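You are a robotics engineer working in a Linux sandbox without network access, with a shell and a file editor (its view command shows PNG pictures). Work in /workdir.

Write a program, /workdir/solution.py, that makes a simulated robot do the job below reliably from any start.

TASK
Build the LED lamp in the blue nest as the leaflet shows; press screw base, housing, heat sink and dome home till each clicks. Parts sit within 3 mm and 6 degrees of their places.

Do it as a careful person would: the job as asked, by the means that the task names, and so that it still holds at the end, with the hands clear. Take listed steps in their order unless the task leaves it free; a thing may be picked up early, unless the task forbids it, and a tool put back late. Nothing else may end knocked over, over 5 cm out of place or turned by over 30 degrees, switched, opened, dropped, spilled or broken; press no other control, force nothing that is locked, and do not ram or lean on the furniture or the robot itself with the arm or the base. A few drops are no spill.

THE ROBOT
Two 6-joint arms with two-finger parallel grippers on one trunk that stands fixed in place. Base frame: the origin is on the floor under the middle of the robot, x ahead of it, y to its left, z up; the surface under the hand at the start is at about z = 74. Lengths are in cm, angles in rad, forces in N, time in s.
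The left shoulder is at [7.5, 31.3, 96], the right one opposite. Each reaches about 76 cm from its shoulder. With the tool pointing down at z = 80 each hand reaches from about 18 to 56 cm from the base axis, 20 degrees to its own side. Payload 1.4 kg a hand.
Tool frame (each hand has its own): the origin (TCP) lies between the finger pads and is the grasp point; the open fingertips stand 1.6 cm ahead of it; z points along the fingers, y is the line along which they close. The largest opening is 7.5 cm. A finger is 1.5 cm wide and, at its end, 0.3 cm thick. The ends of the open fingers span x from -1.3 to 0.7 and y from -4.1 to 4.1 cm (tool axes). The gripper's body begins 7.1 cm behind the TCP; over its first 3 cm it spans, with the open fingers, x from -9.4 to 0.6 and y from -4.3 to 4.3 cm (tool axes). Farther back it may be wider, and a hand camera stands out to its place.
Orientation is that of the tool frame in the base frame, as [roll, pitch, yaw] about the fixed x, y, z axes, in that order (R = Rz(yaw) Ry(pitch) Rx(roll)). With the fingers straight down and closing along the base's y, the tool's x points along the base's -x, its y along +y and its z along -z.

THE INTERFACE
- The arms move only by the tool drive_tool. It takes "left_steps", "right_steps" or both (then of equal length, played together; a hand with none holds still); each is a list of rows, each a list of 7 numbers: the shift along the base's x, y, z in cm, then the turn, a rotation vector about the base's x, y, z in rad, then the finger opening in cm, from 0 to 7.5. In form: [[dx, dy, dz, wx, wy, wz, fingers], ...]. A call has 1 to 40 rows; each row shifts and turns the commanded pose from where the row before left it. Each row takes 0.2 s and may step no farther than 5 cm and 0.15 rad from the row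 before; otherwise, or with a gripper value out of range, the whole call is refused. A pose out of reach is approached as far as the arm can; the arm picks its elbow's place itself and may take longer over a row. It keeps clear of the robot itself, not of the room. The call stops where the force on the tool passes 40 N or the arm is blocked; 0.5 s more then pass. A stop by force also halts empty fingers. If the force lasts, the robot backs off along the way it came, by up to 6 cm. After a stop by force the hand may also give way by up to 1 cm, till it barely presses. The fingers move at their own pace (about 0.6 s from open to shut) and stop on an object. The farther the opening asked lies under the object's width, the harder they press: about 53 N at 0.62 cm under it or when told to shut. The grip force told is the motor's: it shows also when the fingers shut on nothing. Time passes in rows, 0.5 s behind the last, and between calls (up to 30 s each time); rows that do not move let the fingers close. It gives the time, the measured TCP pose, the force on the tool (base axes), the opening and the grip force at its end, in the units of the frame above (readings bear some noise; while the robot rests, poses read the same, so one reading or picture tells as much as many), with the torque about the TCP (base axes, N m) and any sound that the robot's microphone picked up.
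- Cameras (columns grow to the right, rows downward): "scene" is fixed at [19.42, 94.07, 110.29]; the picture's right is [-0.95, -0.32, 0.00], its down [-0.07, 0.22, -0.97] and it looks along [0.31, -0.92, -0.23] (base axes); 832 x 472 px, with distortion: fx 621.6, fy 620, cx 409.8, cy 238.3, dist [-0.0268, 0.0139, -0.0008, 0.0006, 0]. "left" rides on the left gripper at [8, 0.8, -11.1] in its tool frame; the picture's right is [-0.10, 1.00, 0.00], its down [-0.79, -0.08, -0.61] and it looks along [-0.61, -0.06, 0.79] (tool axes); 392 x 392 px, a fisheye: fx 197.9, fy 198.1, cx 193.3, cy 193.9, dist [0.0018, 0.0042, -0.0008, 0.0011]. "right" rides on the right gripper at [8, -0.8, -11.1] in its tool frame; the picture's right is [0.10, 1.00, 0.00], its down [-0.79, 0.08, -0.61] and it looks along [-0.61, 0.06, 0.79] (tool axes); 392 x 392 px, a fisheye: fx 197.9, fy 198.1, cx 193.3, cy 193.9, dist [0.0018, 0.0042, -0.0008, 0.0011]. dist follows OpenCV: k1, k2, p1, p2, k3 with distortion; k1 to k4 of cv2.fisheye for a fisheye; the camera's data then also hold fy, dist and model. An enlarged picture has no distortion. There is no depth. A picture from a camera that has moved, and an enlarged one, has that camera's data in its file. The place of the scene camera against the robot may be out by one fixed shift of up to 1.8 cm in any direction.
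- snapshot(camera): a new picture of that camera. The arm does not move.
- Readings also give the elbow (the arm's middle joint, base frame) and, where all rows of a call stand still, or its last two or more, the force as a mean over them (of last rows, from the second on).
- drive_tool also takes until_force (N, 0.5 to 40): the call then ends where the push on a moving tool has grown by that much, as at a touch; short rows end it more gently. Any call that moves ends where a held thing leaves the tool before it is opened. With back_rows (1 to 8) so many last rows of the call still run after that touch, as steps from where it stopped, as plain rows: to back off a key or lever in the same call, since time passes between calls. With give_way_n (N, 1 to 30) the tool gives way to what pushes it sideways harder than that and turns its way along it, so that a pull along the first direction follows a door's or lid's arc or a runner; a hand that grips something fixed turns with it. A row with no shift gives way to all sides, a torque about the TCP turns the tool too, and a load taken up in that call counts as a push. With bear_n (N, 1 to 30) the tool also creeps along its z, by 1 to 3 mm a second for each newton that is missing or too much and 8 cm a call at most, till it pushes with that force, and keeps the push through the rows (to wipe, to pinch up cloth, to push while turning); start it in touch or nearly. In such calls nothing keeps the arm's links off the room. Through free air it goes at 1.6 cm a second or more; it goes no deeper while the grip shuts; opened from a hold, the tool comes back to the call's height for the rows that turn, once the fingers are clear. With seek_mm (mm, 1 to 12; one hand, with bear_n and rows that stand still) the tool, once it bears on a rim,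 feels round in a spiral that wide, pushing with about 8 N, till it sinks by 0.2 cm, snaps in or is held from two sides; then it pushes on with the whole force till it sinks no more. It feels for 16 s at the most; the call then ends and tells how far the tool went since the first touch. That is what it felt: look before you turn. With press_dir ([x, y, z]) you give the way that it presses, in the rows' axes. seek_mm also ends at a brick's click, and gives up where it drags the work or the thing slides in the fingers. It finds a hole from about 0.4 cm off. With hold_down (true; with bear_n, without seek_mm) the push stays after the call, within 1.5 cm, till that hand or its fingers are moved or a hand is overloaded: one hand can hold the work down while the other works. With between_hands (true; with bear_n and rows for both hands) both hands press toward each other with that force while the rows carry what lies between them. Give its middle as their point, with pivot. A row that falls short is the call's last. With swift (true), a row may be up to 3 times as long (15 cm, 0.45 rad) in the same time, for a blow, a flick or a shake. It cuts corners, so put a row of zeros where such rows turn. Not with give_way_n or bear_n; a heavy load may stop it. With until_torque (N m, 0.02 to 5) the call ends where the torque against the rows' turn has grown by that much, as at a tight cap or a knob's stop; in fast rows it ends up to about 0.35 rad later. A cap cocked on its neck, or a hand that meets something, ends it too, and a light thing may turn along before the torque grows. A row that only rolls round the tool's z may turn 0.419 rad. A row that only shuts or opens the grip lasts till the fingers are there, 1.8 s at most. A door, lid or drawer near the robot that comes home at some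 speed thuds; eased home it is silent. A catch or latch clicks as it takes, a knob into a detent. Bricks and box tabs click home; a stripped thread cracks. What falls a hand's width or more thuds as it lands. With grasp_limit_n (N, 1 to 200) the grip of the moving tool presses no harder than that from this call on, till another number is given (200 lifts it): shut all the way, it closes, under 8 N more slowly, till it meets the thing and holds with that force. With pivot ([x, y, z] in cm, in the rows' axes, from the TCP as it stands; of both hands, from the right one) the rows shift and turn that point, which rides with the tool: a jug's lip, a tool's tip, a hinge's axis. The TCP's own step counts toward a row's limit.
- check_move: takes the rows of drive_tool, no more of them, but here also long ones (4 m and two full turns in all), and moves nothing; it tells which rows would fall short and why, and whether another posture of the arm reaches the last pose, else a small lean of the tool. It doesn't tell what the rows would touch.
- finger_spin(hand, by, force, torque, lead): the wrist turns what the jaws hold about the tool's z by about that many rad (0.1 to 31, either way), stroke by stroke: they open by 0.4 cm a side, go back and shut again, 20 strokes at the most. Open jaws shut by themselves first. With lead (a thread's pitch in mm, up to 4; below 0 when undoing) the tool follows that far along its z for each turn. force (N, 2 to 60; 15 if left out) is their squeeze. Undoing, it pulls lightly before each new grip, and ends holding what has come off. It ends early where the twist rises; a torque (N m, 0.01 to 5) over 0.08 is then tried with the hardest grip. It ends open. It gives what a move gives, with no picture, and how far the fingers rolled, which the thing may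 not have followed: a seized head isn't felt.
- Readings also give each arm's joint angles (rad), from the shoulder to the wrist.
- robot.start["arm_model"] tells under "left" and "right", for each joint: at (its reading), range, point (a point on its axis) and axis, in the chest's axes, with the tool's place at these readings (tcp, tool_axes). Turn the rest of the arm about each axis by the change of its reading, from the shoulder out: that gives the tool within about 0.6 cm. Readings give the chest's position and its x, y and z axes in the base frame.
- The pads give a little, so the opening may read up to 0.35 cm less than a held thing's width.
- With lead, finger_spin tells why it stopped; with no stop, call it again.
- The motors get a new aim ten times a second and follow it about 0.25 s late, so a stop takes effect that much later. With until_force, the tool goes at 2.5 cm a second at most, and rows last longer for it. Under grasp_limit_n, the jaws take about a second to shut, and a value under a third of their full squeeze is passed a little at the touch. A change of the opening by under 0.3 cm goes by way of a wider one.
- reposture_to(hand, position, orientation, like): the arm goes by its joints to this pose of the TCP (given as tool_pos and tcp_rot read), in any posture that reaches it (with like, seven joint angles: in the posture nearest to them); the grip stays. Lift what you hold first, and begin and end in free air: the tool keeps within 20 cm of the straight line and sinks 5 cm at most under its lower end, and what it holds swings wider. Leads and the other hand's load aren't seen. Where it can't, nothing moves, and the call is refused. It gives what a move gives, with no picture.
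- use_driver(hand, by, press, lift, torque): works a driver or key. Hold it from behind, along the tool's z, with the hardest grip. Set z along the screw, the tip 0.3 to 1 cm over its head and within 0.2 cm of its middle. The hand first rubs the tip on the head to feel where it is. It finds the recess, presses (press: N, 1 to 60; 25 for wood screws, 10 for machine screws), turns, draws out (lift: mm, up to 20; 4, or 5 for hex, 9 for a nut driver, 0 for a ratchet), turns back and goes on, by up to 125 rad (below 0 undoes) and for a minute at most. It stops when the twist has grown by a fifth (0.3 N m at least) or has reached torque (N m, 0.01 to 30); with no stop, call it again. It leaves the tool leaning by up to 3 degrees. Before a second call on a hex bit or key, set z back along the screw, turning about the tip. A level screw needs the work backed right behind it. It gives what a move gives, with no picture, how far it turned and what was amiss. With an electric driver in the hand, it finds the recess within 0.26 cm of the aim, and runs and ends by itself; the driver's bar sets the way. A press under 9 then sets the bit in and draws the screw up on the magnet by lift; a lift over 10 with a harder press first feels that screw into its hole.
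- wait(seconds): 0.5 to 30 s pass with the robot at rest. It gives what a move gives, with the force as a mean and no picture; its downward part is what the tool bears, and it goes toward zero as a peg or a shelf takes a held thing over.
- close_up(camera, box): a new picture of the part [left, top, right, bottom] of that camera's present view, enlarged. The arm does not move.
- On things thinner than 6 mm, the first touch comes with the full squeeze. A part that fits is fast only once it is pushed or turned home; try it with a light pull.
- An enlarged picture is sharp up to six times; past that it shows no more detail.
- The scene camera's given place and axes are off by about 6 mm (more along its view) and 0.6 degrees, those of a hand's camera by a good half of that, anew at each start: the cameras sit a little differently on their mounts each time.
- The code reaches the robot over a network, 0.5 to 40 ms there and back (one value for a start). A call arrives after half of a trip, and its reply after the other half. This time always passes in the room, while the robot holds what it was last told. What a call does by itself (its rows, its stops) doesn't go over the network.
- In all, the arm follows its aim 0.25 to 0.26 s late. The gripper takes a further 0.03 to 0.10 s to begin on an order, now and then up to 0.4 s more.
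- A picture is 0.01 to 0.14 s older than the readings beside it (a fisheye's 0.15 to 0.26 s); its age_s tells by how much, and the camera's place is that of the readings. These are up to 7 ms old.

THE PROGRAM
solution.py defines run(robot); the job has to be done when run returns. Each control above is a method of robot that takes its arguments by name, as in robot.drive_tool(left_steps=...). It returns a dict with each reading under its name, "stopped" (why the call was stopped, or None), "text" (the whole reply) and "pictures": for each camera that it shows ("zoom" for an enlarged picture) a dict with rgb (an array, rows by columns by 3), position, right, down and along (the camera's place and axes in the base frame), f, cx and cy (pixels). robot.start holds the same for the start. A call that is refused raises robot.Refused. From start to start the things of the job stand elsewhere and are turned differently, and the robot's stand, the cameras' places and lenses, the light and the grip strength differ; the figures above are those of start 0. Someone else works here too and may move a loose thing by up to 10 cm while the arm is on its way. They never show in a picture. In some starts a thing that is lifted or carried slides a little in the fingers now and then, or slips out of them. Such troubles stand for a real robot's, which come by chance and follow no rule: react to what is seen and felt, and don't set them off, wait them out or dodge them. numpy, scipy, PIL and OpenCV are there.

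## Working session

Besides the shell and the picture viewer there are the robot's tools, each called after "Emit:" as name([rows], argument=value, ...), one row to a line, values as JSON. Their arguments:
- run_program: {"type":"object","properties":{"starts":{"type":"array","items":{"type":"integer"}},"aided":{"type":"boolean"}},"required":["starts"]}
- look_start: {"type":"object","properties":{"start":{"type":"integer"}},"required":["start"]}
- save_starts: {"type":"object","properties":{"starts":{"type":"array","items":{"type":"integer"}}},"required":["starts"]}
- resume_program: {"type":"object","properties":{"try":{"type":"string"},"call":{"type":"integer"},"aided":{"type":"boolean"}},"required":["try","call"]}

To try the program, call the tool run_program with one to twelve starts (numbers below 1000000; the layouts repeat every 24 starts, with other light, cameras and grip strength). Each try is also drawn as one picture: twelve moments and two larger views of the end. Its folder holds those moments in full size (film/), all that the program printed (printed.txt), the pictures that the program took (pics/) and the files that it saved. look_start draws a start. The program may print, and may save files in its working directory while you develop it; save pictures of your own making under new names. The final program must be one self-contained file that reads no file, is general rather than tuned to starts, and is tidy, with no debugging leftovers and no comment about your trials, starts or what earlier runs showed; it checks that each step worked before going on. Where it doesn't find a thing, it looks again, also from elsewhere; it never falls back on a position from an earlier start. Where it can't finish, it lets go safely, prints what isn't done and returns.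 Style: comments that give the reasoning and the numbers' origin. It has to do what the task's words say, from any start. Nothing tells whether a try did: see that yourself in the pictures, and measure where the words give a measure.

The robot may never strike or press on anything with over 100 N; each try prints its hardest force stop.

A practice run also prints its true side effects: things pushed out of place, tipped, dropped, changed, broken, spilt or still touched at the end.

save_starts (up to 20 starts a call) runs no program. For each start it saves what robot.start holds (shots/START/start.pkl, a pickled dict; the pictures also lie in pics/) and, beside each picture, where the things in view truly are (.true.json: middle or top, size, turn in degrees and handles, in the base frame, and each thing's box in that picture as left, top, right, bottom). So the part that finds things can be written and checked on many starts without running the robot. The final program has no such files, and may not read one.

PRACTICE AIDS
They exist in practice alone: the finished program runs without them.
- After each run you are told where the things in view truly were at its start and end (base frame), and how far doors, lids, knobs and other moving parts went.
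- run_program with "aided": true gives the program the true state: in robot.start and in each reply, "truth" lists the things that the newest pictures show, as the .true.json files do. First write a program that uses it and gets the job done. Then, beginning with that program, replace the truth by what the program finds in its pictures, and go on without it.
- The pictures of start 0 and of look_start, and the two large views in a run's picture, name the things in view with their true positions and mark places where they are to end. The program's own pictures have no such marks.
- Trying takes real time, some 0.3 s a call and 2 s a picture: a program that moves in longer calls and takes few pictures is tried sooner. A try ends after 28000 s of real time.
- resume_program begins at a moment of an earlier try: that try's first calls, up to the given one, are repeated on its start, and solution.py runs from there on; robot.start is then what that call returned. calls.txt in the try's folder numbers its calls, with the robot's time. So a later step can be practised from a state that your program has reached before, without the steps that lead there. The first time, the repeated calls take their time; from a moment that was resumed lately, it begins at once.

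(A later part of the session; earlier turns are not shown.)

```bash
cd /workdir/dev; cat src/6_job.py
```

```text
# ---------------------------------------------------------------- the job


def grip_on(part, yaw, tilt):
    """The tool's pose in the part's frame: pads on its axis, fingertips at their height."""
    axes = tool_axes(yaw, tilt)
    lowest = min((axes @ (x, 0, 1.55))[2] for x in (-0.5, 0.65))
    return pose(np.r_[-(axes @ PAD)[:2], part.tips - lowest], axes)


class Step:
    """One step of the leaflet: a part is fetched and seated."""

    def __init__(self, bench, part):
        self.bench, self.where, self.part = bench, bench.where, part
        self.arm = self.watcher = None
        self.grip = None  # the tool's planned pose in the part's frame
        self.end = 0.0  # the part's planned turn on its seat
        self.held = None  # the part's pose in the hand
        self.taken_at = None  # the tool's pose, as read, and the part's when it left the table
        self.at_lamp = False
        self.searches = 0

    def run(self):
        """Work until the part sits; each round goes on from where the last one left it."""
        self.bench.in_work, troubled = self.part, False
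        for _ in range(10):
            with reported():
                if troubled:
                    self.draw_back()
                troubled = True
                if self.held is None and self.at_lamp:
                    if self.sits_right():
                        self.bench.done.append(self.part)
                        return
                    self.take()
                else:
                    if self.held is None:
                        self.pick(keyed=self.part.keyed or self.part is SLEEVE)
                    self.carry()
                self.insert()
                self.release()
                troubled = False
        self.let_go()
        raise Trouble(f"the {self.part.name} could not be seated")

    def set_aside(self):
        """If the growing lamp would bar the way to the part, move the part to the nearest bare spot."""
        for _ in range(3):
            with reported():
                self.locate()
                if not self.bench.behind_lamp(self.where[self.part][:3, 3], self.part.radius):
                    return
                self.pick(keyed=False)
                self.put_down(self.bare_spot())
                return
            self.let_go()

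    def bare_spot(self):
        """The least shift from where the part was taken that leaves 3 cm of bare table round it."""
        self.arm.go(raised(self.arm.tool, 5))
        view, back, radius = self.arm.snapshot(), inverse(self.arm.camera), self.part.radius
        for shift in np.vstack([ring(far, 0, 24) for far in range(3, 26)]):
            place = self.where[self.part][:3, 3] + shift
            pixels = view.pixels(apply(back, place + np.vstack([ring(r, 0) for r in (1, 2.5, radius + 3)])))
            if (shift[0] < 2 and not self.bench.behind_lamp(place, radius + 2)
                    and view.holds(pixels).all() and is_green(view.colours(pixels)).all()
                    and self.arm.reaches(pose(shift) @ self.arm.tool)):
                return shift
        raise Trouble(f"there is no bare spot for the {self.part.name}")

    # ------------------------------------------------------------ picking

    def plan(self, keyed):
        """Choose the easiest arm and grip that take the part and bring it home."""
        bench, part = self.bench, self.part
        here, seat = upright(self.where[part]), upright(bench.seat_of(part))
        options = []
        for arm in bench.arms:
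            take, put = arm.bearing(here[:3, 3]), arm.bearing(seat[:3, 3])
            # The farther an arm is stretched, the coarser it moves; that counts most at the lamp.
            stretch = (arm.stretch(here[:3, 3]) + 1.5 * arm.stretch(seat[:3, 3])) / 20
            if part.keyed:
                yaws = np.arange(0, 2, 1 / len(part.widths)) * np.pi
            else:
                yaws = take - heading(here) + np.radians(range(-120, 121, 10))
            for yaw in yaws:
                for end in [0, np.pi] if keyed else [put - heading(seat) - yaw]:
                    twists = wrapped(np.array([heading(here) + yaw - take, heading(seat) + end + yaw - put]))
                    # Tipped by about 0.5 rad, the hand reaches far and its camera sees into the seat.
                    for tilt in np.radians([10, 20, 27, 33, 39, 45]):
                        cost = twists ** 2 @ (1, 1.5) + 12 * (tilt - 0.5) ** 2 + stretch
                        options.append((cost, arm, grip_on(part, yaw, tilt), end))
        options.sort(key=lambda option: option[0])
        hand = hand_points(max(part.widths) + 1.8)
        # Ever smaller demands: room round the hand, rad to spare in the joints, share out of sight.
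        for room, spare, hidden in ((1.2, 0.12, 0.2), (0.6, 0.06, 0.2), (0.3, 0.03, 0.35), (-0.2, 0, 0.6)):
            for _, arm, grip, end in options:
                take, put = here @ grip, seat @ spun(end) @ grip
                if (bench.room(apply(take, hand), part) > room
                        and all(bench.hidden(part, (raised(take, h) @ arm.mount)[:3, 3], room) < hidden
                                for h in (0, 4))
                        and all(arm.reaches(T, spare)
                                for T in (raised(put, part.entry + 3), raised(take, 7), take, put))):
                    self.arm, self.watcher, self.grip, self.end = arm, bench.other(arm), grip, end
                    return
        del self.where[part]
        raise Trouble(f"there is no way to reach the {part.name}")

    def sight(self, reach):
        """See where the part stands on the table, from close by. Gives the picture."""
        part, camera, T = self.part, self.arm.camera, self.where[self.part]
        view = self.arm.close_up(apply(T, part.bounds(reach)))
        others = self.bench.hands() + self.bench.scenery(part)
        if reach > 1:  # after a long move, the hand's height is as uncertain as its place
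            # Seen from its edge, the driver board is like any straight line: its holder shows where it is.
            kind, place = (HOLDER, ON_HOLDER[BOARD]) if part is BOARD else (part, np.eye(4))
            guesses = along_sight(T @ inverse(place), camera, reach, 0.6)
            found, T = recognise(kind, view, camera, guesses, others, reach)
            T, reach = T @ place, 0.5
        else:
            found = 1.0
        guesses = [T]
        if part is BOARD:  # the camera's lean of some degrees would mix up its many upright edges
            guesses = [upright(T) @ pose(axes=turn((lean, 0, 0))) for lean in np.linspace(-0.09, 0.09, 5)]
            others.append(Node(T @ inverse(ON_HOLDER[BOARD]), HOLDER.solids, show=False))
        score, self.where[part] = max(
            (recognise(part, view, camera, [guess], others, reach, T[2, 3]) for guess in guesses),
            key=lambda result: result[0])
        if min(found, score) < 0.45:
            del self.where[part]
            raise Trouble(f"the {part.name} is not where it was seen")
        return view

    def follow(self, reach):
        """Sight the part where it stands still: what seems its shift is the arm's error."""
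        if self.at_lamp:
            self.measure(reach)
            return
        before = self.where[self.part]
        self.sight(reach)
        self.arm.drift[:3] -= (self.where[self.part] - before)[:3, 3]
        self.where[self.part] = pose(before[:3, 3], self.where[self.part][:3, :3])

    def hover(self, over):
        """Bring the open hand to this pose, or as far above it as is safe, and sight the part."""
        bench = self.bench
        while bench.room(apply(over, hand_points(7.5))) < 2.2:  # the arm may be out by 2 cm
            over = raised(over, 0.3)
        bench.park(self.watcher)
        self.arm.open_wide()
        bench.travel(self.arm, over)
        if np.linalg.norm((over - self.where[NEST])[:2, 3]) < 11 and bench.sight_nest(self.arm, 3.0):
            self.sight(3.0)
        else:
            self.follow(3.0)

    def read_ribs(self):
        """Turn the sleeve's frame to its slot. Seen along the slot, the ribs hardly show."""
        self.plan(keyed=False)
        arm, evidence = self.arm, np.zeros(len(RIB_TURNS))
        for twist in (0, 0.7, -0.7, 0.35, -0.35, 1.1, -1.1):
            over = raised(upright(self.where[SLEEVE]) @ spun(twist) @ self.grip, 6.2)
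            hidden = self.bench.hidden(SLEEVE, (over @ arm.mount)[:3, 3], 0.5)
            if twist and (hidden > 0.35 or not arm.reaches(over)):
                continue
            self.hover(over)
            view = self.sight(0.5)
            others = self.bench.hands() + self.bench.scenery(SLEEVE)
            evidence += rib_evidence(view, arm.camera, self.where[SLEEVE], others)
            best = RIB_TURNS[evidence.argmax()]
            rivals = evidence[np.abs(wrapped(RIB_TURNS - best, np.pi)) > 0.25]
            if evidence.max() > 1.5 * rivals.max() + 0.08:
                break
        self.where[SLEEVE] = self.where[SLEEVE] @ spun(wrapped(best, np.pi))

    def grip_error(self):
        """How far the tool is beside and above its planned grip."""
        error = difference(self.arm.tool, upright(self.where[self.part]) @ self.grip)
        return np.linalg.norm(error[:2]), error[2]

    def reach_round(self):
        """Steer the open fingers down round the part, with a look after each step."""
        steering = Steering(self.arm)
        clear = self.part.clear + 0.4
        aside, above = self.grip_error()
        for attempt in range(22):
            if above > clear + 0.6:
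                height = max(clear, above - 2.0 * (attempt == 0 or aside < 0.6))
            elif aside < 0.35:  # half of the gap beside each finger
                height = 0.0 if above < 0.7 else 0.35
            else:
                height = np.clip(above, 0, clear)
            steering.toward(raised(upright(self.where[self.part]) @ self.grip, height), 0.8)
            self.follow(0.8)
            aside, above = self.grip_error()
            if aside < 0.1 + 0.01 * attempt and abs(above) < 0.1 + 0.005 * attempt:
                return
        raise Trouble(f"the fingers do not come to the {self.part.name}")

    def holds(self):
        # The pads give, so the opening reads up to 0.35 cm under the width.
        return -0.45 < self.arm.opening - self.part.width(self.grip) < 0.25

    def take(self):
        """Shut the fingers on the part, again if they sit badly."""
        arm, part, width = self.arm, self.part, self.part.width(self.grip)
        for attempt in range(3):
            # Fingers that are already beside the part must not close in on it from one side.
            lopsided = abs((inverse(arm.tool) @ self.where[part])[1, 3]) * (self.grip_error()[1] < part.clear)
            arm.set_fingers(width + (1.2 if part is DIODES else 1.6) + 2 * lopsided)
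            self.reach_round()
            arm.set_fingers(max(width - 0.7, 0), rows=6, grasp_limit_n=part.squeeze)
            arm.set_fingers(0, rows=1)
            self.follow(0.8)
            aside, above = self.grip_error()
            # Fingertips 0.25 cm too low would land on the lamp before the part is home.
            if self.holds() and aside < 0.4 and -0.2 - 0.04 * attempt < above < 0.25 + 0.08 * attempt:
                self.held = inverse(arm.tool) @ self.where[part]
                return
        raise Trouble(f"the fingers get no good hold of the {part.name}")

    def locate(self):
        if self.part not in self.where:
            self.bench.survey([self.part], first=self.searches)  # a view that misled once would do so again
            self.searches += 1
        if self.part not in self.where:
            raise Trouble(f"the {self.part.name} is nowhere to be seen")

    def pick(self, keyed):
        part = self.part
        self.locate()
        if part is BASE and self.where[part][2, 2] < np.cos(np.pi / 8):
            Righting(self.bench, part).run()
        if keyed and part is SLEEVE:
            self.read_ribs()
        for _ in range(2):
            planned = self.where[part]
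            self.plan(keyed)
            self.hover(raised(upright(planned) @ self.grip, part.clear + 1.2))
            if np.linalg.norm((self.where[part] - planned)[:2, 3]) < 0.6:
                break
        self.take()
        self.taken_at = self.arm.read, self.where[part]
        self.arm.go(raised(self.arm.tool, 2.5), 0.5)
        self.check_grip()

    def check_grip(self):
        if self.held is not None and not self.holds():
            self.held = None
            if self.at_lamp:  # then it has most likely dropped onto its seat
                self.where[self.part] = raised(self.where[self.part], -self.offset()[2, 3])
            else:
                del self.where[self.part]
            raise Trouble(f"the {self.part.name} has slipped out of the fingers")

    # ------------------------------------------------------------ seeing the part at the lamp

    def post_watcher(self, tool):
        """Put the free hand where its camera sees the lamp square to the working hand's view."""
        bench, watcher = self.bench, self.watcher
        height = max(bench.lamp_top() + 3, TABLE + 11)
        for angle in np.radians([85, 70, 100, 55]):
            yaw = facing(tool) - watcher.sign * angle
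            place = self.where[NEST][:2, 3] - 14.5 * np.array([np.cos(yaw), np.sin(yaw)])
            T = pose((*place, height), tool_axes(yaw, 0.55))
            if watcher.reaches(T) and bench.room(apply(T, hand_points(7.5))) > 1.5:
                break
        watcher.open_wide()
        watcher.drift = watcher.drift_at_nest.copy()
        bench.travel(watcher, T)
        bench.take_bearings(watcher)

    def track(self):
        """Let a held part go with the hand; gives its pose."""
        if self.held is not None:
            self.where[self.part] = self.arm.tool @ self.held
        return self.where[self.part]

    def sunk(self):
        """Whether the part is the driver board, so deep in the sleeve that only its tab shows."""
        return self.part is BOARD and self.at_lamp and self.offset()[2, 3] < 0.8

    def covered(self):
        """Whether the fingers hide even that tab."""
        return self.sunk() and self.grip_error()[1] < 0.6

    def search_both(self, views, lamp, reach):
        """Find the lamp and then the part in both close-ups, roughly. Gives the part's pose."""
        part, whole = self.part, joined(list(lamp.values()))
        for arm, view in zip((self.arm, self.watcher), views):
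            others = [Node(self.track(), part.solids), *self.bench.hands()]
            guesses = along_sight(whole.T, arm.camera, 0.7 * reach, 0.3)
            found = search(view, arm.camera, whole.solids, guesses, others, reach, 0.06)[0]
            arm.camera_is_at(whole.T @ inverse(found) @ arm.camera)
        T, others = self.track(), [whole, *self.bench.hands()]
        if self.sunk():  # a free search would find its few edges anywhere
            return T if self.covered() else self.find_tab(views)
< truncated lines 299-348 >
..._tab(views)
        return True

    def measure(self, reach=0.0):
        """See the part and the lamp, searching more widely if they are not where expected."""
        # A true fit bears out 0.6 to 0.95 of the edges, one that is 2 mm out under 0.4.
        for reach, least in ((reach, 0.62), (1.0, 0.55), (1.5, 0.5), (0.5, 0.42)):
            if reach > 1:
                for arm in self.bench.arms:
                    self.bench.sight_nest(arm, 3.0)
            if self.match(reach, least):
                return
        raise Trouble(f"the {self.part.name} is not to be made out at the lamp")

    # ------------------------------------------------------------ placing

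    def offset(self):
        """The part's pose on its seat, without such turns about its axis as do not matter."""
        part = self.part
        T = inverse(self.bench.seat_of(part)) @ self.where[part]
        spare = heading(T) - (wrapped(heading(T), np.pi) if part.keyed or part is SLEEVE else 0)
        return T @ spun(-spare)

    def way_in(self):
        """Where over its seat the part should be: off the axis while it has a loose thing to enter."""
        part = self.part
        if self.offset()[2, 3] < part.entry - 0.5:
            return np.zeros(2)
        return apply(inverse(self.bench.seat_of(part)) @ self.where[part.on], part.on.height * UP)[:2]

    def tool_for(self, height):
        """The tool's pose that puts the held part square over its seat, at this height."""
        bench, seat = self.bench, self.bench.seat_of(self.part)
        goal = seat @ pose((*self.way_in(), height)) @ inverse(seat @ self.offset()) @ self.arm.tool
        if bench.done and height < self.part.entry:
            # A hand that followed the lamp as it pushed it would tip it: lead it back instead.
            tip = difference(bench.seat_of(BASE), self.where[BASE])[3:]
            tip *= max(1 - 0.01 / (np.linalg.norm(tip) + 1e-9), 0)
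            goal = moved(self.where[BASE], np.r_[0, 0, 0, tip]) @ inverse(self.where[BASE]) @ goal
        return goal

    def carry(self):
        """Bring the part over the lamp and the other hand's camera beside it."""
        bench, arm = self.bench, self.arm
        seat = upright(bench.seat_of(self.part)) @ spun(self.end)
        over = raised(seat, bench.lamp_top() + 2.0 - seat[2, 3]) @ inverse(self.held)
        arm.drift = arm.drift_at_nest.copy()
        bench.travel(arm, over, hanging=np.linalg.norm(self.held[:3, 3]))
        self.check_grip()
        self.track()
        self.post_watcher(over)
        bench.take_bearings(arm)
        self.measure(0.8)
        self.at_lamp = True

    def insert(self):
        """Lower the part, with a look after each step, until it is home or sticks."""
        arm, part, caught = self.arm, self.part, self.bench.caught
        steering, snags, seen_home, leeway, in_doubt = Steering(arm), 0, 0, 0.08, False
        for attempt in range(60):
            offset = self.offset()
            aside, height = np.linalg.norm(offset[:2, 3] - self.way_in()), offset[2, 3]
            gap, pushed = height - part.entry, -arm.lead[2]
            # Once the base is loose under the housing, the next click may be its own.
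            in_doubt |= part is HOUSING and not caught
            if part.clicks:
                # A click may go unheard. On the catch's nose a part stands 0.05 to 0.1 cm too high.
                seen_home = (seen_home + 1) * (pushed > 1.0 and height < 0.04)
                if seen_home > 1 or seen_home and pushed > 2.2:
                    caught.add(part)
                if part in caught and (pushed > 1.7 or not in_doubt):
                    return
            elif height < 0.15:
                # No wall centres the diode board: it stays where the hand leaves it.
                if part is not DIODES or aside < leeway:
                    return
                leeway += 0.02
            # The catches take 2 to 4 N; from about 11 N on the lamp tips in the nest.
            if pushed > (2.2 if part.clicks and height < 0.3 else 1.2) or (gap < 0 and aside > 0.45):
                snags += 1
                if snags > 1 and gap < -0.3:  # it will stay there for a new grip
                    return
                arm.relax(lift=0.6)
                steering = Steering(arm)
            else:
                if gap < -0.2:
                    goal = max(height - 0.6, -0.25 if part.clicks else 0.03)
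                elif gap < 0.45 and aside < (0.11 if gap > 0.1 else 0.15):  # the chamfers take 0.15 cm
                    goal = height - 0.3
                else:
                    goal = min(height, part.entry + max(0.25, 2 * aside, 0.35 * gap, gap - 1.5))
                steering.toward(self.tool_for(goal), pace=0.25)
            self.check_grip()
            if attempt == 0:  # the first step turns the wrist through its play
                self.track()
                self.bench.sight_nest(arm, 1.5)
            self.measure()
        raise Trouble(f"the {part.name} does not go in")

    def release(self):
        arm, part, width = self.arm, self.part, self.part.width(self.grip)
        arm.relax()
        self.held = None
        if arm.opening < width + 0.8:
            if part is BOARD:  # opened wider in the sleeve's mouth, the fingertips would take it along
                arm.set_fingers(width + 0.5, rows=1)
                arm.go(raised(arm.tool, 0.8), 0.4)
            arm.set_fingers(width + 1.5, rows=3)
        arm.go(raised(arm.tool, part.clear + 1.7), 0.8)

    def sits_right(self):
        """Whether the released part is in its place. If it is not on the lamp at all, it is forgotten."""
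        bench, part = self.bench, self.part
        self.arm.open_wide()
        bench.sight_nest(self.arm, 1.5)
        try:
            self.measure(0.4)
        except Trouble:
            self.where[part] = bench.seated(part)  # let go, it may have dropped or sprung there
            if part not in bench.caught and not self.match(0.4, 0.62):
                self.at_lamp = False
                del self.where[part]
                raise
        if part.clicks:  # its catch holds it exactly in place
            if part in bench.caught:
                self.where[part] = bench.seat_of(part)
            return part in bench.caught
        error = difference(self.offset(), np.eye(4))
        # A little inside the task's 3 mm and 6 degrees, for what the cameras may be out.
        return np.linalg.norm(error[:3]) < 0.25 and np.linalg.norm(error[3:]) < np.radians(5)

    def draw_back(self):
        """Get clear after a trouble. A held part stays in the hand unless it is well into the lamp."""
        for arm in self.bench.arms:
            arm.relax()
        if self.arm is None:
            return
        with reported():
            self.check_grip()
        if self.held is None or self.at_lamp and self.offset()[2, 3] < self.part.entry - 0.3:
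            self.release()

    def put_down(self, shift):
        """Stand the part on the table, this far from where it was taken."""
        arm, (read, stood) = self.arm, self.taken_at
        self.bench.park(self.watcher)
        over = pose(shift + 1.5 * UP) @ moved(read, arm.drift)
        self.bench.travel(arm, over, hanging=np.linalg.norm(self.held[:3, 3]))
        for _ in range(12):
            if arm.lead[2] > -0.8:  # about 2 N more than friction
                arm.step(np.r_[-0.3 * UP, 0, 0, 0])
        self.where[self.part] = pose(shift) @ stood
        self.release()

    def let_go(self):
        self.draw_back()
        if self.held is not None:
            self.put_down(np.zeros(3))


class Righting(Step):
    """Stands a tipped base up: shut fingertips dip into its mouth and draw the upper lip over."""

    # From its foot: out to the side that it leans to, and up. The lip is at (1.0, 2.7).
    WAY = ((2.6, 4.6), (2.6, 3.6), (2.6, 2.7), (2.3, 2.15), (-0.2, 2.15))

    def run(self):
        self.arm, axes = self.choose_hand()
        self.watcher = self.bench.other(self.arm)
        self.hover(self.way(axes)[0])
        self.arm.set_fingers(0)
        steering = Steering(self.arm)
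        for stage in range(len(self.WAY)):
            self.follow(1.5)
            steering.toward(self.way(axes)[stage], pace=0.25)
        self.arm.go(raised(self.arm.tool, 2.5), 0.5)
        self.where[BASE] = pose((*self.where[BASE][:2, 3], TABLE))  # the pick's first look checks this

    def sight(self, reach):
        """At a wrong distance the thread still fits, one turn out. So each distance is fitted by itself."""
        camera, others = self.arm.camera, self.bench.hands() + self.bench.scenery(BASE)
        view = self.arm.close_up(apply(self.where[BASE], TIPPED.bounds(reach)))
        score, self.where[BASE] = max(
            (recognise(TIPPED, view, camera, [guess], others, reach)
             for guess in along_sight(self.where[BASE], camera, reach + 0.6, 0.6)), key=lambda result: result[0])
        if score < 0.6:
            del self.where[BASE]
            raise Trouble("the tipped screw base is not where it was seen")

    def way(self, axes):
        foot, side = self.where[BASE][:3, 3], unit(self.where[BASE][:3, 2] * (1, 1, 0))
        return [pose(foot + out * side + up * UP - axes @ TIP, axes) for out, up in self.WAY]

    def choose_hand(self):
        """The nearer arm and the least twisted hand that have room, reach and a clear view all the way."""
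        bench, foot = self.bench, self.where[BASE][:3, 3]
        for twist in (0, 0.4, -0.4, 0.8, -0.8):
            for arm in sorted(bench.arms, key=lambda arm: arm.stretch(foot)):
                for tilt in (0.5, 0.25, 0.7, 0.0):
                    axes = tool_axes(arm.bearing(foot) + twist, tilt)
                    if all(bench.room(apply(T, hand_points(0)), BASE) > 1.2 and arm.reaches(T, 0.05)
                           and bench.hidden(BASE, (T @ arm.mount)[:3, 3], 0.3) < 0.35 for T in self.way(axes)):
                        return arm, axes
        del self.where[BASE]
        raise Trouble("there is no way to reach the tipped screw base")


class Pinch:
    """Clicks the base home under the lamp. Its catch answers only to a push on the base itself,
    so two shut hands pinch it between nest and housing and bear down."""

    # Over the nest's foot. Under 3.65 the fingertips meet the nest; over 4.2 they lift the housing.
    LEVEL = 4.0

    def __init__(self, bench):
        self.bench, self.arms, self.nest = bench, bench.arms, bench.where[NEST][:3, 3]
        self.loose = BASE not in bench.caught
        # A nearly straight arm moves in jerks; it bends more if its hand comes a little from the front.
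        self.yaw = 0.0
        while self.yaw < 0.3 and not all(arm.reaches(self.fingertips_at(arm, 1.5, self.LEVEL), 0.27)
                                         for arm in self.arms):
            self.yaw += 0.04

    def run(self):
        self.bench.in_work = BASE
        for arm in self.arms:
            self.bench.park(arm)
        try:
            for arm in self.arms:
                self.approach(arm)
            self.bear_down()
        finally:
            self.withdraw()

    def fingertips_at(self, arm, radius, level):
        lean = turn((-0.85 * arm.sign, 0, 0))  # clear of the housing's flare
        axes = turn(self.yaw * arm.sign * UP) @ lean @ tool_axes(0, 0)
        return pose(self.nest + (0, arm.sign * radius, level) - axes @ TIP, axes)

    def sight(self, arm):
        """Where a hand's fingertips truly are, from the nest's foot."""
        if not self.bench.sight_nest(arm, 1.0):
            self.bench.take_bearings(arm)
        return apply(arm.tool, TIP) - self.nest

    def approach(self, arm):
        self.bench.travel(arm, self.fingertips_at(arm, 9, 12))
        self.bench.take_bearings(arm)
        if not self.bench.lamp_stands(arm):
            raise Trouble("the lamp does not stand in the nest")
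        arm.set_fingers(0)
        arm.go(self.fingertips_at(arm, 5, 6.5))
        steering = Steering(arm)
        for radius in (3.5, 2.6, 2.1, 1.85, *[1.7] * 8):  # they touch at 1.5
            self.sight(arm)
            goal = self.fingertips_at(arm, radius, self.LEVEL + 0.5 * (radius - 1.7))
            if radius == 1.7 and np.abs(difference(goal, arm.tool)).max() < 0.12:
                return
            steering.toward(goal)

    def bear_down(self):
        for _ in range(24):
            if self.loose and BASE in self.bench.caught or min(arm.lead[2] for arm in self.arms) < -1.8:
                return
            tips = np.array([self.sight(arm) for arm in self.arms])
            if tips[:, 2].max() < 3.65:
                return
            # A tip creeps toward its command, so a command above it counts as height.
            creep = [max(arm.lead[2] + 0.1, 0) for arm in self.arms]
            higher = tips[:, 2] + creep - min(tips[:, 2].min(), self.LEVEL - 0.1)
            slack = [-arm.sign * arm.lead[1] < 0.9 for arm in self.arms]  # under 3 N, they slide
            for arm, tip, high, loose in zip(self.arms, tips, higher, slack):
                # A pinch at unequal heights would tip the lamp, one off its middle would turn it.
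                inward = 0.2 * (loose and higher.max() < 0.2)
                down = min(high, 0.25) * (high > 0.08) if any(slack) or higher.max() > 0.2 else 0.25
                arm.step(np.array([-0.5 * tip[0], -inward * arm.sign, -down, 0, 0, 0]))

    def withdraw(self):
        """Fingers under the housing must go out sideways before they may rise."""
        under = [arm for arm in self.arms if arm.tool[2, 3] < TABLE + 10]
        if len(under) == 2:  # both at once, as a push from one side undoes the catch
            left, right = ([np.r_[((0, 1.2 * arm.sign, 0, 0, 0, 0) - arm.lead) / 8, 0]] * 8 for arm in under)
            under[0].drive(left, **under[1].order(right))
        for arm in under:
            arm.go(self.fingertips_at(arm, 4, 5), 0.5)
            arm.go(self.fingertips_at(arm, 9, 12))
            arm.open_wide()


def build(bench):
    for arm in bench.arms:
        bench.calibrate_mount(arm)
    bench.survey(PARTS)
    Step(bench, BASE).run()
    for part in (SLEEVE, SINK, DOME):
        Step(bench, part).set_aside()
    for part in PARTS[1:]:
        Step(bench, part).run()
    for attempt in range(5):
        if attempt == 0 or BASE not in bench.caught:  # its catch may also have let go unheard
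            with reported():
                Pinch(bench).run()


def run(robot):
    bench = Bench(robot)
    with reported():
        build(bench)
    for arm in bench.arms:
        with reported():
            bench.park(arm)
    undone = [part.name for part in PARTS if part not in (bench.caught if part.clicks else bench.done)]
    if undone:
        print(f"Not fitted, or not heard to click home: {', '.join(undone)}.")
    else:
        print("The lamp is built; screw base, housing, heat sink and dome are home.")
```

```bash
cd /workdir/dev; sed -n 295,352p src/6_job.py; cat src/5_bench.py
```

```text
            arm.camera_is_at(whole.T @ inverse(found) @ arm.camera)
        T, others = self.track(), [whole, *self.bench.hands()]
        if self.sunk():  # a free search would find its few edges anywhere
            return T if self.covered() else self.find_tab(views)
        # The hand's own camera gives a line of sight; the other tells where on it the part is,
        # and in a wide search also how it has swung between the pads.
        for swings in ((0, -0.1, 0.1, -0.2, 0.2), (0,))[reach <= 1:]:
            T = search(views[0], self.arm.camera, part.solids, [T], others, reach, 0.06)[0]
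            middle = pose(part.height / 2 * UP)
            guesses = [moved(guess, np.r_[0, 0, 0, swing * self.arm.tool[:3, 1]]) @ inverse(middle)
                       for swing in swings for guess in along_sight(T @ middle, self.arm.camera, 1.0, 0.125)]
            T = search(views[1], self.watcher.camera, part.solids, guesses, others, 0.1, 0.06)[0]
        return T

    def find_tab(self, views):
        """The driver board tips from side to side in its slot, farther than a fit follows. Try each lean."""
        others = self.bench.hands() + self.bench.scenery(BOARD)

        def score(T):
            return sum(edge_score(view, arm.camera, Node(T, BOARD.solids), others)
                       for view, arm in zip(views, (self.arm, self.watcher)))

        T = self.bench.seated(BOARD)
        for axis in np.eye(3)[[0, 1, 0]]:  # in steps of 0.5 mm at its top
            T = max((T @ pose(axes=turn(0.008 * k * axis)) for k in sorted(range(-6, 7), key=abs)), key=score)
        return max(self.where[BOARD], T, key=score)

    def match(self, reach, least):
        """Fit lamp, part and cameras to a close-up from each hand. The fit is taken only if each
        picture bears out at least this share of the lamp's edges, and of the part's."""
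        bench, part, arms = self.bench, self.part, (self.arm, self.watcher)
        points = np.vstack([apply(self.track(), part.bounds(0.4 + reach)),
                            apply(self.where[NEST], ring(2.9 + reach, NEST.height))])
        views = [arm.close_up(points) for arm in arms]
        lamp = bench.lamp(0.08 if reach else 0.02)
        guess = self.search_both(views, lamp, reach) if reach else self.where[part]
        thing = Node(guess, part.solids, 0.3, np.array([1, 1, part.keyed]) * 0.05, show=not self.covered())
        spreads = [(0.3, 0.012)] * 2 if reach else [(0.15, 0.005), (0.03, 0.0)]
        cameras = [Node(arm.camera, (), *spread) for arm, spread in zip(arms, spreads)]
        fit(list(zip(views, cameras)), [thing, *lamp.values(), *bench.hands()], 0.2 if reach else 0.15)
        matched, seen = np.vstack([thing.tally, cameras[0].tally + cameras[1].tally - thing.tally]).T
        if np.min((matched + 8) / (seen + 8)) < least:  # a handful of points tells nothing
            return False
        for arm, camera in zip(arms, cameras[:2 if reach else 1]):
            arm.camera_is_at(camera.T)
        bench.note_lamp(lamp)
        if seen[:2].sum() < 40:
            self.track()
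        else:
            self.where[part] = thing.T
            if self.held is not None:
                self.held = inverse(self.arm.tool) @ thing.T
        if part is DIODES and self.offset()[2, 3] > part.entry + 0.4:
            self.where[BOARD] = self.find_tab(views)
        return True

    def measure(self, reach=0.0):
        """See the part and the lamp, searching more widely if they are not where expected."""
# ---------------------------------------------------------------- the bench


class Bench:
    """The two arms, and what is known of the things before them."""

    def __init__(self, robot):
        readings = dict(robot.start)
        self.arms = [Arm(robot, side, readings, self.hear) for side in ("left", "right")]
        self.where = {}  # the last seen pose of each kind
        self.done = []  # the parts that are in the lamp
        self.caught = set()  # those whose catch holds
        self.in_work = None

    def hear(self, sound):
        """Keep count of the catches. The nest's is by far the weakest: about 1 N against the
        lamp's side undoes it. So what the part in work does not explain is put down to it."""
        if sound == "snap":
            self.caught.add(BASE if self.in_work in self.caught else self.in_work)
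        elif sound == "pop" and self.caught:
            topmost = max(self.caught, key=PARTS.index)
            self.caught.discard(BASE if BASE in (*self.caught, self.in_work) else topmost)

    def other(self, arm):
        return self.arms[arm is self.arms[0]]

    def hands(self):
        return [arm.hand() for arm in self.arms]

    def node(self, kind, shift=0.0, tilt=0.0, show=True):
        return Node(self.where[kind], kind.solids, shift, np.array([1, 1, kind.keyed]) * tilt, show)

    def scenery(self, but):
        """All other things, as far as they may hide one."""
        return [self.node(kind, show=False) for kind in (NEST, *PARTS) if kind in self.where and kind is not but]

    def lamp(self, play):
        """What stands in the nest, to be fitted: the clicked parts as one body, the loose ones singly."""
        nodes = {NEST: self.node(NEST)}
        if self.done:
            nodes[BASE] = joined([self.node(part) for part in self.done if part.clicks], 0.04, (0.015, 0.015, 0))
            nodes[BASE].guess = self.seat_of(BASE)
        nodes.update({part: self.node(part, play, 0.3 * play) for part in self.done if not part.clicks})
        return nodes

    def note_lamp(self, nodes):
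        """Take over the lamp's fitted poses. What was not seen has moved with the base."""
        if self.done:
            change = nodes[BASE].T @ inverse(self.where[BASE])
            for part in self.done:
                seen = part in nodes and nodes[part].quality > 0.5
                self.where[part] = nodes[part].T if seen else change @ self.where[part]

    def seat_of(self, part):
        """Where a part belongs: on the lamp's axis, turned like the thing that it goes into."""
        foot = NEST if part is BASE else BASE
        turned = heading(inverse(self.where[foot]) @ self.where[part.on]) if part.on in self.done else 0.0
        return self.where[foot] @ pose((part.seat - foot.seat) * UP) @ spun(turned)

    def seated(self, part):
        """A part's pose on its seat, turned as it was last seen."""
        seat = self.seat_of(part)
        return seat @ spun(heading(inverse(seat) @ self.where[part]))

    def lamp_top(self):
        return max(self.where[kind][2, 3] + kind.height for kind in (NEST, *self.done))

    # ------------------------------------------------------------ getting about

    def park(self, arm, tilt=0.4):
        """Draw a hand back to its own side; first the other, if that stands in its way."""
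        x, y = (self.other(arm).tool - arm.tool)[:2, 3]
        if x < -8 and arm.sign * y > -6:
            self.park(self.other(arm))
        self.travel(arm, pose((30, 33 * arm.sign, TABLE + 22), tool_axes(-0.3 * arm.sign, tilt)))

    def travel(self, arm, goal, hanging=1.8):
        """Go up, across and down, with all that hangs under the TCP clear of parts and lamp."""
        start = arm.tool
        if np.linalg.norm(difference(goal, start) * (1, 1, 1, 10, 10, 10)) < 1.5:
            return
        way = np.linspace(start[:2, 3], goal[:2, 3], 20)
        top = TABLE + ON_HOLDER[BOARD][2, 3] + BOARD.height
        if self.done and np.linalg.norm(way - self.where[NEST][:2, 3], axis=1).min() < 18:
            top = max(top, self.lamp_top())
        level = top + hanging + 2.0
        if start[2, 3] < level - 0.7:
            arm.go(raised(start, level - start[2, 3]), 1.5)
        swing = facing(goal) - facing(start)
        if abs(swing) > 2.5:  # the short way round might run the wrist into its stop
            arm.go(pose((*way[10], level + 1), turn(swing / 2 * UP) @ start[:3, :3]))
        if goal[2, 3] < level - 0.7:
            arm.go(raised(goal, level - goal[2, 3]))
        arm.go(goal)

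    def room(self, points, but=None):
        """The least distance of these points from everything on the table except one part."""
        posts = [(self.where[kind][:3, 3], kind.radius, kind.height)
                 for kind in PARTS if kind in self.where and kind is not but]
        # The lamp gets a wider berth, as a light touch may topple it.
        posts += [(self.where[kind][:3, 3], kind.radius + 0.4, kind.height + 0.4) for kind in self.done[1:]]
        posts += [(self.where[NEST][:3, 3], 2.4, NEST.height)]
        posts += [(apply(self.where[NEST], (x, y, 0)), 2.4, 1.0) for x in (-3.5, 0, 3.5) for y in (-2, 2)]
        if HOLDER in self.where:
            posts += [(apply(self.where[HOLDER], (5.4, 0, 0)), 2.0, 2.0)]
        gaps = [np.maximum(np.linalg.norm(points[:, :2] - foot[:2], axis=1) - radius,
                           points[:, 2] - foot[2] - height).min() for foot, radius, height in posts]
        # The robot's own stand ends at x = 15.3, 12 cm over the table.
        return min(*gaps, np.maximum(points[:, 0] - 16.0, points[:, 2] - TABLE - 13).min())

    def behind_lamp(self, place, radius):
        """Whether a thing here could only be gripped with the tipped hand's body against the lamp."""
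        return np.linalg.norm(place[:2] - self.where[NEST][:2, 3] - (6.5, 0)) < radius + 5.5

    def hidden(self, part, eye, margin):
        """The share of a part's outline, widened by a margin, that other things hide from there."""
        sight = apply(self.where[part], part.bounds(margin)) - eye
        far = np.linalg.norm(sight, axis=1)
        return np.any([thing.depth(eye, unit(sight)) < far - 2 for thing in self.scenery(part)], axis=0).mean()

    # ------------------------------------------------------------ finding things

    def calibrate_mount(self, arm):
        """Find where the camera sits on its hand, from the outline of the open fingers."""
        outline = np.array(FINGER_OUTLINE) + (0, arm.opening / 2, 0)
        sides = [outline, outline * (1, -1, 1)]
        fingers = Node(np.eye(4), [Wire(side) for side in sides])
        for attempt in range(4):
            # Each time the hand looks down more steeply, for another background.
            self.park(arm, tilt=0.4 - 0.15 * attempt)
            view = arm.close_up(apply(arm.tool, np.vstack(sides) * (1, 1.15, 1)))
            guesses = [pose(far * arm.mount[:3, 2]) for far in np.linspace(-1.4, 1.4, 15)]
            T = search(view, arm.mount, fingers.solids, guesses, [], 1.2, 0.06)[0]
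            camera = Node(inverse(T) @ arm.mount, shift=0.4, tilt=0.003)
            fit([(view, camera)], [fingers], 0.12)
            if camera.quality > 0.85:
                arm.mount = camera.T
                return

    def sight_nest(self, arm, reach):
        """Correct an arm's drift by the nest, which is screwed down. Tells whether it was seen."""
        nest, others = self.node(NEST), self.hands() + self.scenery(NEST)
        view = arm.close_up(apply(nest.T, np.vstack([ring(6.8 + reach / 2, 0), ring(3 + reach / 2, 4.5)])))
        guesses = [T @ spun(a) for T in along_sight(nest.T, arm.camera, reach, 0.75) for a in (0, -0.05, 0.05)]
        best = Node(arm.camera)
        for T in search(view, arm.camera, NEST.solids, guesses, others, reach)[:4]:
            camera = Node(nest.T @ inverse(T) @ arm.camera, shift=1.5, tilt=0.06)
            fit([(view, camera)], [nest, *others], 0.35)
            best = max(best, camera, key=lambda node: node.quality)
            if best.quality > 0.75:
                break
        if best.quality > 0.55:
            arm.camera_is_at(best.T)
            arm.drift_at_nest = arm.drift.copy()
        return best.quality > 0.55

    def take_bearings(self, arm):
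        """Sight the nest after a long move, by which an arm's drift changes by up to 3 cm."""
        if not (self.sight_nest(arm, 3.0) or self.find_nest(arm, arm.snapshot()) and self.sight_nest(arm, 1.0)):
            raise Trouble("the nest is not to be seen")

    def lamp_stands(self, arm):
        """Whether the dome is seen within 1 cm of its place; that far the loose lamp can lean."""
        seat = raised(self.where[NEST], DOME.seat)
        view = arm.close_up(apply(seat, DOME.bounds(1.5)))
        return recognise(DOME, view, arm.camera, [seat], self.hands(), 1.0)[0] > 0.45

    def find_nest(self, arm, overview):
        """Find the nest by its blue. It stands level on the table, which shows how the camera leans."""
        spots = spots_on_table(overview, arm.camera, self.hands(), is_blue)
        for spot in sorted(spots[:4], key=lambda s: s[0]):  # the leaflet's blue lies farther off
            view = arm.close_up(spot + NEST.bounds(2))
            guesses = [pose(spot) @ spun(a) for a in np.radians(range(-180, 0, 5))]
            nest = Node(search(view, arm.camera, NEST.solids, guesses, self.hands(), 2.5, 0.2)[0],
                        NEST.solids, 4.0, 0.1)
            fit([(view, Node(arm.camera))], [nest, *self.hands()], 0.5)
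            if nest.quality < 0.6 or not has_colours(NEST, view, arm.camera, nest.T, self.hands()):
                continue
            if NEST not in self.where:
                eye = arm.tool[:3, 3]
                level = pose(eye, turn(np.cross(nest.T[:3, 2], UP))) @ pose(-eye) @ nest.T
                self.where[NEST] = upright(raised(level, TABLE - level[2, 3]))
            same = min((self.where[NEST] @ spun(a) for a in (0, np.pi)),
                       key=lambda T: abs(wrapped(heading(T) - heading(nest.T))))
            arm.camera_is_at(same @ inverse(nest.T) @ arm.camera)
            arm.drift_at_nest = arm.drift.copy()
            return True
        return False

    def identify(self, arm, spot, kinds):
        """Which part stands at this spot, by the shapes of these kinds. Gives (score, part, pose)."""
        view = arm.close_up(spot + np.vstack([ring(5, 0), ring(4, 5)]))
        results = []
        for kind, poses in STANCES:
            if kind in kinds:
                rise, guesses = poses[0][2, 3], [pose(spot) @ T for T in poses]
                score, T = recognise(kind, view, arm.camera, guesses, self.hands(), 3.0, TABLE + rise)
                # A wrong part only fits when it is put too near or too far, off the table.
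                score *= -1.5 < T[2, 3] - TABLE < rise + 1.5
                results.append((score, BASE if kind is TIPPED else kind, T))
        return max(results, key=lambda result: result[0])

    def find_holder(self, arm, spot):
        """Whether the holder lies at this spot. The driver board is too thin to be found without it."""
        view = arm.close_up(spot + ring(14, 1))
        guesses = [pose(spot) @ spun(a) for a in np.radians(range(0, 360, 4))]
        score, T = recognise(HOLDER, view, arm.camera, guesses, self.hands(), 7.0, TABLE)
        if score > 0.55:
            self.where[HOLDER] = upright(at_level(HOLDER, T, arm.camera, TABLE))
            self.where[BOARD] = self.where[HOLDER] @ ON_HOLDER[BOARD]
        return score > 0.55

    def look_round(self, arm, kinds, scores):
        """Take a closer look at each patch on the table that no known thing explains."""
        overview = arm.snapshot()
        if not self.find_nest(arm, overview) and NEST not in self.where:
            return
        tried = []
        while len(tried) < 16:
            known = [self.node(kind) for kind in scores if scores[kind] > 0.75]
            spots = spots_on_table(overview, arm.camera, self.hands() + known, lambda rgb: ~is_green(rgb))
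            spots = [spot for spot in spots if all(np.linalg.norm(spot - old) > 2.5 for old in tried)]
            if not spots:
                return
            tried.append(spots[0])
            score, part, T = self.identify(arm, spots[0], kinds)
            if score > scores.get(part, 0.6):
                scores[part], self.where[part] = score, T
            if (score < 0.6 or part is DIODES) and BOARD not in scores and self.find_holder(arm, spots[0]):
                scores[BOARD] = 1.0
            if BOARD in scores and DIODES in scores:
                scores[HOLDER] = 1.0

    def survey(self, wanted, first=0):
        """Look over the table, from one place after another, until the wanted parts are found."""
        for part in wanted:
            self.where.pop(part, None)
        scores = dict.fromkeys([NEST, *self.done], 1.0)
        kinds = {*PARTS, TIPPED} if wanted == [BASE] else {*PARTS} - {*self.done}
        # (x, y to the arm's own side, height, yaw toward the middle, tilt) of the hand
        places = ((36, 14, 26, 0.2, 0.3), (30, 16, 21, 0.3, 0.0), (44, 26, 22, 0.0, 0.35), (44, 6, 22, 0.7, 0.45))
        posts = [(arm, pose((x, y * arm.sign, TABLE + height), tool_axes(-yaw * arm.sign, tilt)))
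                 for x, y, height, yaw, tilt in places for arm in self.arms]
        for arm, post in posts[first:] + posts[:first]:
            self.park(self.other(arm))
            self.travel(arm, post)
            arm.open_wide()
            self.look_round(arm, kinds, scores)
            if all(part in self.where for part in wanted):
                return
```

```bash
cd /workdir/dev; cat src/3_arm.py; cat build.sh; cat seg.sh
```

```text
# ---------------------------------------------------------------- the arms


class Trouble(Exception):
    """A step did not work out; it may be tried again."""


@contextmanager
def reported():
    """Print a trouble and go on."""
    try:
        yield
    except Trouble as trouble:
        print(f"Trouble: {trouble}.")


def tool_axes(yaw, tilt):
    """Fingers down, then tipped forward by tilt, then turned to face along yaw."""
    return turn(yaw * UP) @ turn((0, -tilt, 0)) @ np.diag([-1.0, 1.0, -1.0])


def facing(tool):
    return wrapped(heading(tool) + np.pi)


def beyond(step, shift, angle):
    """What of a step lies outside these bounds."""
    bounds = np.r_[np.ones(3) * shift, np.ones(3) * angle]
    return step - np.clip(step, -bounds, bounds)


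class Arm:
    """One arm: its kinematics, its commanded pose, and how far its readings are out."""

    def __init__(self, robot, side, readings, hear):
        self.robot, self.side, self.readings, self.hear = robot, side, readings, hear
        self.sign = 1 if side == "left" else -1
        model = robot.start["arm_model"][side]
        chest = pose(readings["chest position"], np.array(readings["chest axes"]).T)
        self.real = real = np.linalg.norm(model["axis"], axis=1) > 0.5  # the model lists one joint too many
        self.zero, self.limits = np.array(model["at"])[real], np.array(model["range"])[real]
        self.pivots = apply(chest, model["point"])[real]
        self.hinges = unit(np.array(model["axis"])[real] @ chest[:3, :3].T)
        axes = Rotation.from_matrix(np.array(model["tool_axes"]).T).as_matrix()
        self.tool_at_zero = chest @ pose(model["tcp"], axes)
        self.lens = View(robot.start["pictures"][side])
        self.mount = inverse(self.read) @ self.lens.read
        self.drift = np.zeros(6)  # from the pose that is read to the true one
        self.drift_at_nest = np.zeros(6)
        self.aim = self.read
        self.fingers = min(self.opening, 7.5)

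    @property
    def read(self):
        axes = Rotation.from_euler("xyz", self.readings[self.side + "_tcp_rot"]).as_matrix()
        return pose(self.readings[self.side + "_tool_pos"], axes)

    @property
    def tool(self):
        return moved(self.read, self.drift)

    @property
    def camera(self):
        return self.tool @ self.mount

    @property
    def opening(self):
        return float(self.readings[self.side + "_opening"])

    @property
    def lead(self):
        """How far the command lies beyond the tool: each cm presses with about 4 N."""
        return difference(self.aim, self.read)

    def hand(self):
        return Node(self.tool, hand_solids(self.opening), show=False)

    def camera_is_at(self, T):
        self.drift = difference(T @ inverse(self.mount), self.read)

    def bearing(self, place):
        return np.arctan2(*(place - self.pivots[0])[1::-1])

    def stretch(self, place):
        return np.linalg.norm((place - self.pivots[0])[:2])

    def _forward(self, angles):
        T, hinges, pivots = np.eye(4), [], []
        for hinge, pivot, angle in zip(self.hinges, self.pivots, angles - self.zero):
            hinges.append(T[:3, :3] @ hinge)
            pivots.append(apply(T, pivot))
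            R = turn(hinge * angle)
            T = T @ pose(pivot - R @ pivot, R)
        T = T @ self.tool_at_zero
        return T, np.c_[np.cross(hinges, T[:3, 3] - pivots), hinges].T

    def jacobian(self):
        return self._forward(np.array(self.readings[self.side + "_joint angles"])[self.real])[1]

    def reaches(self, T, margin=0.1):
        """Whether the tool gets to this pose with margin rad to spare in every joint."""
        goal = moved(T, -self.drift)
        low, high = self.limits[:, 0] + margin, self.limits[:, 1] - margin
        low[2] += 0.2 + 2 * margin  # a nearly straight elbow leaves no reach for corrections
        angles = np.array([-self.sign * self.bearing(T[:3, 3]), 0.6, 1.6, 0.5, 1.57, 0])
        scale = np.array([1, 1, 1, 20, 20, 20])  # a turn counts as at the hand's length
        for _ in range(30):
            now, jacobian = self._forward(angles)
            error, jacobian = difference(goal, now) * scale, jacobian * scale[:, None]
            if np.linalg.norm(error) < 0.02:
                return True
            step = np.linalg.solve(jacobian.T @ jacobian + np.eye(6), jacobian.T @ error)
            angles = np.clip(angles + step * min(1, 0.5 / np.abs(step).max()), low, high)
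        return False

    def _call(self, control, **arguments):
        try:
            reply = getattr(self.robot, control)(**arguments)
        except self.robot.Refused as refusal:
            raise Trouble(f"{control} was refused: {refusal}") from refusal
        for sound in str(reply.get("heard") or "").replace(",", " ").split():
            self.hear(sound)
        return reply

    def order(self, rows):
        """Add rows of a step and a finger opening to the command; gives them as drive_tool takes them."""
        steps = [[float(value) for value in row] for row in rows]
        self.fingers = steps[-1][6]
        for row in steps:
            self.aim = moved(self.aim, np.array(row[:6]))
        return {self.side + "_steps": steps}

    def drive(self, rows, **options):
        """Play such rows; gives the robot's reply."""
        reply = self._call("drive_tool", **self.order(rows), **options)
        self.readings.update(reply)
        if reply["stopped"]:  # the robot then takes up its command where it stands
            self.aim = self.read
        time.sleep(0.25)  # pictures are this much older than the readings
        return reply

    def step(self, step, pace=2.5, **options):
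        """Shift and turn the command, by pace cm a row, easing in and out of long moves."""
        length = max(np.linalg.norm(step[:3]) / pace, np.linalg.norm(step[3:]) / 0.12)
        shares = np.ones(int(np.clip(np.ceil(length), 1, 36)))
        if length > 1 and pace > 1:
            shares = np.r_[0.25, 0.6, shares[1:], 0.6, 0.25]
        return self.drive([np.r_[step * s, self.fingers] for s in shares / shares.sum()], **options)

    def go(self, T, pace=2.5):
        """Move straight through free air to a true pose."""
        reply = self.step(difference(moved(T, -self.drift), self.aim), pace)
        if reply["stopped"]:
            raise Trouble(f"the {self.side} arm was stopped: {reply['stopped']}")
        if np.linalg.norm(self.lead[:3]) > 3:  # the robot has kept it clear of its other arm
            self.aim = self.read
            raise Trouble(f"the {self.side} arm fell short")
        # The robot may shorten a command unasked. Friction explains a lead of only this much.
        self.aim = moved(self.aim, -beyond(self.lead, (0.4, 0.4, 0.75), 0.03))

    def relax(self, lift=0.0):
        """Take the command back to the tool, so that nothing springs away when it comes free."""
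        self.step(beyond(-self.lead, 0.15, 0.01) + np.r_[lift * UP, 0, 0, 0], 0.5)

    def set_fingers(self, opening, rows=3, **options):
        widths = np.linspace(self.opening, min(opening, 7.5), rows + 1)[1:]
        return self.drive([np.r_[np.zeros(6), np.clip(w, 0, 7.5)] for w in widths], **options)

    def open_wide(self):
        if self.opening < 7:
            self.set_fingers(7.5)

    def snapshot(self):
        return View(self._call("snapshot", camera=self.side)["pictures"][self.side])

    def close_up(self, points):
        """A close-up that holds these points, enlarged no more than the six times that are sharp."""
        seen = apply(inverse(self.camera), points)
        pixels = np.clip(self.lens.pixels(seen), 0, self.lens.size)
        low, high = pixels.min(axis=0), pixels.max(axis=0)
        # A close-up is flat, so away from the lens's axis a smaller box fills it.
        least = self.lens.size / 12 * max(unit(seen.mean(axis=0))[2], 0.5)
        half = np.maximum((high - low) / 2, least)
        middle = np.clip((low + high) / 2, half, self.lens.size - half)
        box = [int(round(v)) for v in np.r_[middle - half, middle + half]]
        return View(self._call("close_up", camera=self.side, box=box)["pictures"]["zoom"])


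class Steering:
    """Turns a seen error into a step that also takes up the joints' friction and play."""

    # Half of each joint's dead band, measured with the cameras against the nest.
    SLACK = np.array([5.5, 7.0, 2.0, 1.0, 3.0, 3.0]) / 1000

    def __init__(self, arm):
        self.arm = arm
        self.lead = difference(arm.aim, arm.tool)
        self.taken = np.linalg.solve(arm.jacobian(), arm.lead)

    def toward(self, goal, pace=0.5):
        """Take one step toward this true pose of the tool."""
        jacobian, lead = self.arm.jacobian(), difference(self.arm.aim, self.arm.tool)
        self.taken = np.clip(self.taken + np.linalg.solve(jacobian, lead - self.lead), -self.SLACK, self.SLACK)
        self.lead = lead
        error = difference(goal, self.arm.tool)
        turns = np.linalg.solve(jacobian, error)
        # The wrist moves in jerks of 0.01 rad, so smaller turns are left undone.
        turns[3:] *= np.abs(turns[3:]) > 0.012
        turns[:3] = np.linalg.solve(jacobian[:3, :3], error[:3] - jacobian[:3, 3:] @ turns[3:])
        turns[:3] *= np.abs(turns[:3]) > 0.0005  # a quarter of a millimetre at the tool
        turns[2] -= np.clip(0.4 * turns[2], -0.001, 0.001)  # the elbow overshoots small steps
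        way = np.sign(turns)
        turns += way * np.maximum(0.9 * self.SLACK - way * self.taken, 0)
        # Friction alone takes up to 0.5 cm sideways; more would only wind up against a wall.
        wound = beyond(self.arm.lead, 0.5, 0.05) * (1, 1, 0, 1, 1, 1)
        self.arm.step(jacobian @ turns - wound, pace)
#!/bin/bash
# build.sh dev|final
cd /workdir/dev
python3 - <<'PY'
import glob
parts=[open(f).read().strip('\n') for f in sorted(glob.glob('src/*.py'))]
open('lamp.py','w').write(parts[0]+'\n\n'+'\n\n\n'.join(parts[1:])+'\n')
PY
python3 -c "import lamp" || exit 1
if [ "$1" = final ]; then cp lamp.py ../solution.py; else cat > ../solution.py <<PY
import os
os.environ['OMP_NUM_THREADS']=os.environ['OPENBLAS_NUM_THREADS']='1'
import sys; sys.path.insert(0,'/workdir/dev')
import debug
def run(robot): debug.run(robot,'${1:-full}')
PY
fi
#!/bin/bash
# seg.sh run start from-pattern n [width]
f=/workdir/runs/$(printf %03d $1)_start$2/log.txt
echo "== start $2"; grep -m1 -A$4 -E "$3" $f | sed -E 's/ [0-9]+s\]/]/; s/\[ /[/g; s/ +/ /g; s/,//g; s/\.0\b//g; s/([^0-9])0\./\1./g' | cut -c1-${5:-200}
```

```bash
cd /workdir/runs; cat 061_start44/printed.txt | head -30; grep -nE "PLAN|TROUBLE|INSPECT" 061_start44/log.txt | cut -c1-220 | head -50
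```

```text
Trouble: the right arm fell short.
Trouble: the heat sink does not go in.
Trouble: the heat sink does not go in.
Trouble: the heat sink does not go in.
Trouble: the heat sink does not go in.
Trouble: the heat sink does not go in.
Trouble: the heat sink does not go in.
Trouble: the heat sink does not go in.
Trouble: the heat sink does not go in.
Trouble: the heat sink does not go in.
Trouble: the heat sink could not be seated.
Not fitted, or not heard to click home: screw base, heat sink, diode board, diffuser dome.
real 3183s cpu 306s done 4 
24:[25 23s] PLAN screw base left yaw -16 tilt 27 endyaw -38
56:[74 71s] INSPECT screw base True off[0.01 0.01 0.01] rot[ 0.08 -0.23 -0.00] [-0.00  0.00  2.00] lean[0.00 0.00] yaw-0.0 TRUE [46.0, 0.0] z76.0 tilt0 yaw2.0
57:[74 71s] PLAN lamp housing right yaw 46 tilt 27 endyaw 36
90:[122 118s] INSPECT lamp housing True off[0.00 0.01 0.02] rot[0.28 0.07 0.00] [0.00 0.03 3.80] lean[0.01 0.33] yaw-0.0 TRUE [46.0, 0.0] z77.8 tilt0 yaw175.0
91:[122 118s] PLAN driver sleeve right yaw 23 tilt 27 endyaw 36
105:[133 132s] PLAN driver sleeve right yaw -7 tilt 27 endyaw 49
136:[182 180s] INSPECT driver sleeve True off[-0.02 -0.07  0.02] rot[-0.27  0.46  0.46] [-0.01 -0.02  4.84] lean[0.68 0.55] yaw-179.5 TRUE [46.0, 0.0] z78.8 tilt0 yaw-91.0
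137:[182 180s] PLAN driver board left yaw -12 tilt 27 endyaw -3
178:[255 252s] INSPECT driver board True off[ 0.03 -0.02 -0.09] rot[-0.16  0.58  0.09] [-0.01  0.05  4.72] lean[-0.47 -0.08] yaw0.5 TRUE [46.0, 0.0] z78.8 tilt0 yaw-90.0
179:[255 252s] PLAN heat sink right yaw 23 tilt 27 endyaw 36
197:[278 281s] TROUBLE the right arm fell short
321:[559 423s] TROUBLE the heat sink does not go in
402:[776 538s] TROUBLE the heat sink does not go in
482:[989 649s] TROUBLE the heat sink does not go in
563:[1206 766s] TROUBLE the heat sink does not go in
644:[1421 882s] TROUBLE the heat sink does not go in
724:[1634 994s] TROUBLE the heat sink does not go in
861:[1935 1127s] TROUBLE the heat sink does not go in
975:[2202 1254s] TROUBLE the heat sink does not go in
1092:[2478 1383s] TROUBLE the heat sink does not go in
1100:[2494 1409s] TROUBLE the heat sink could not be seated
```

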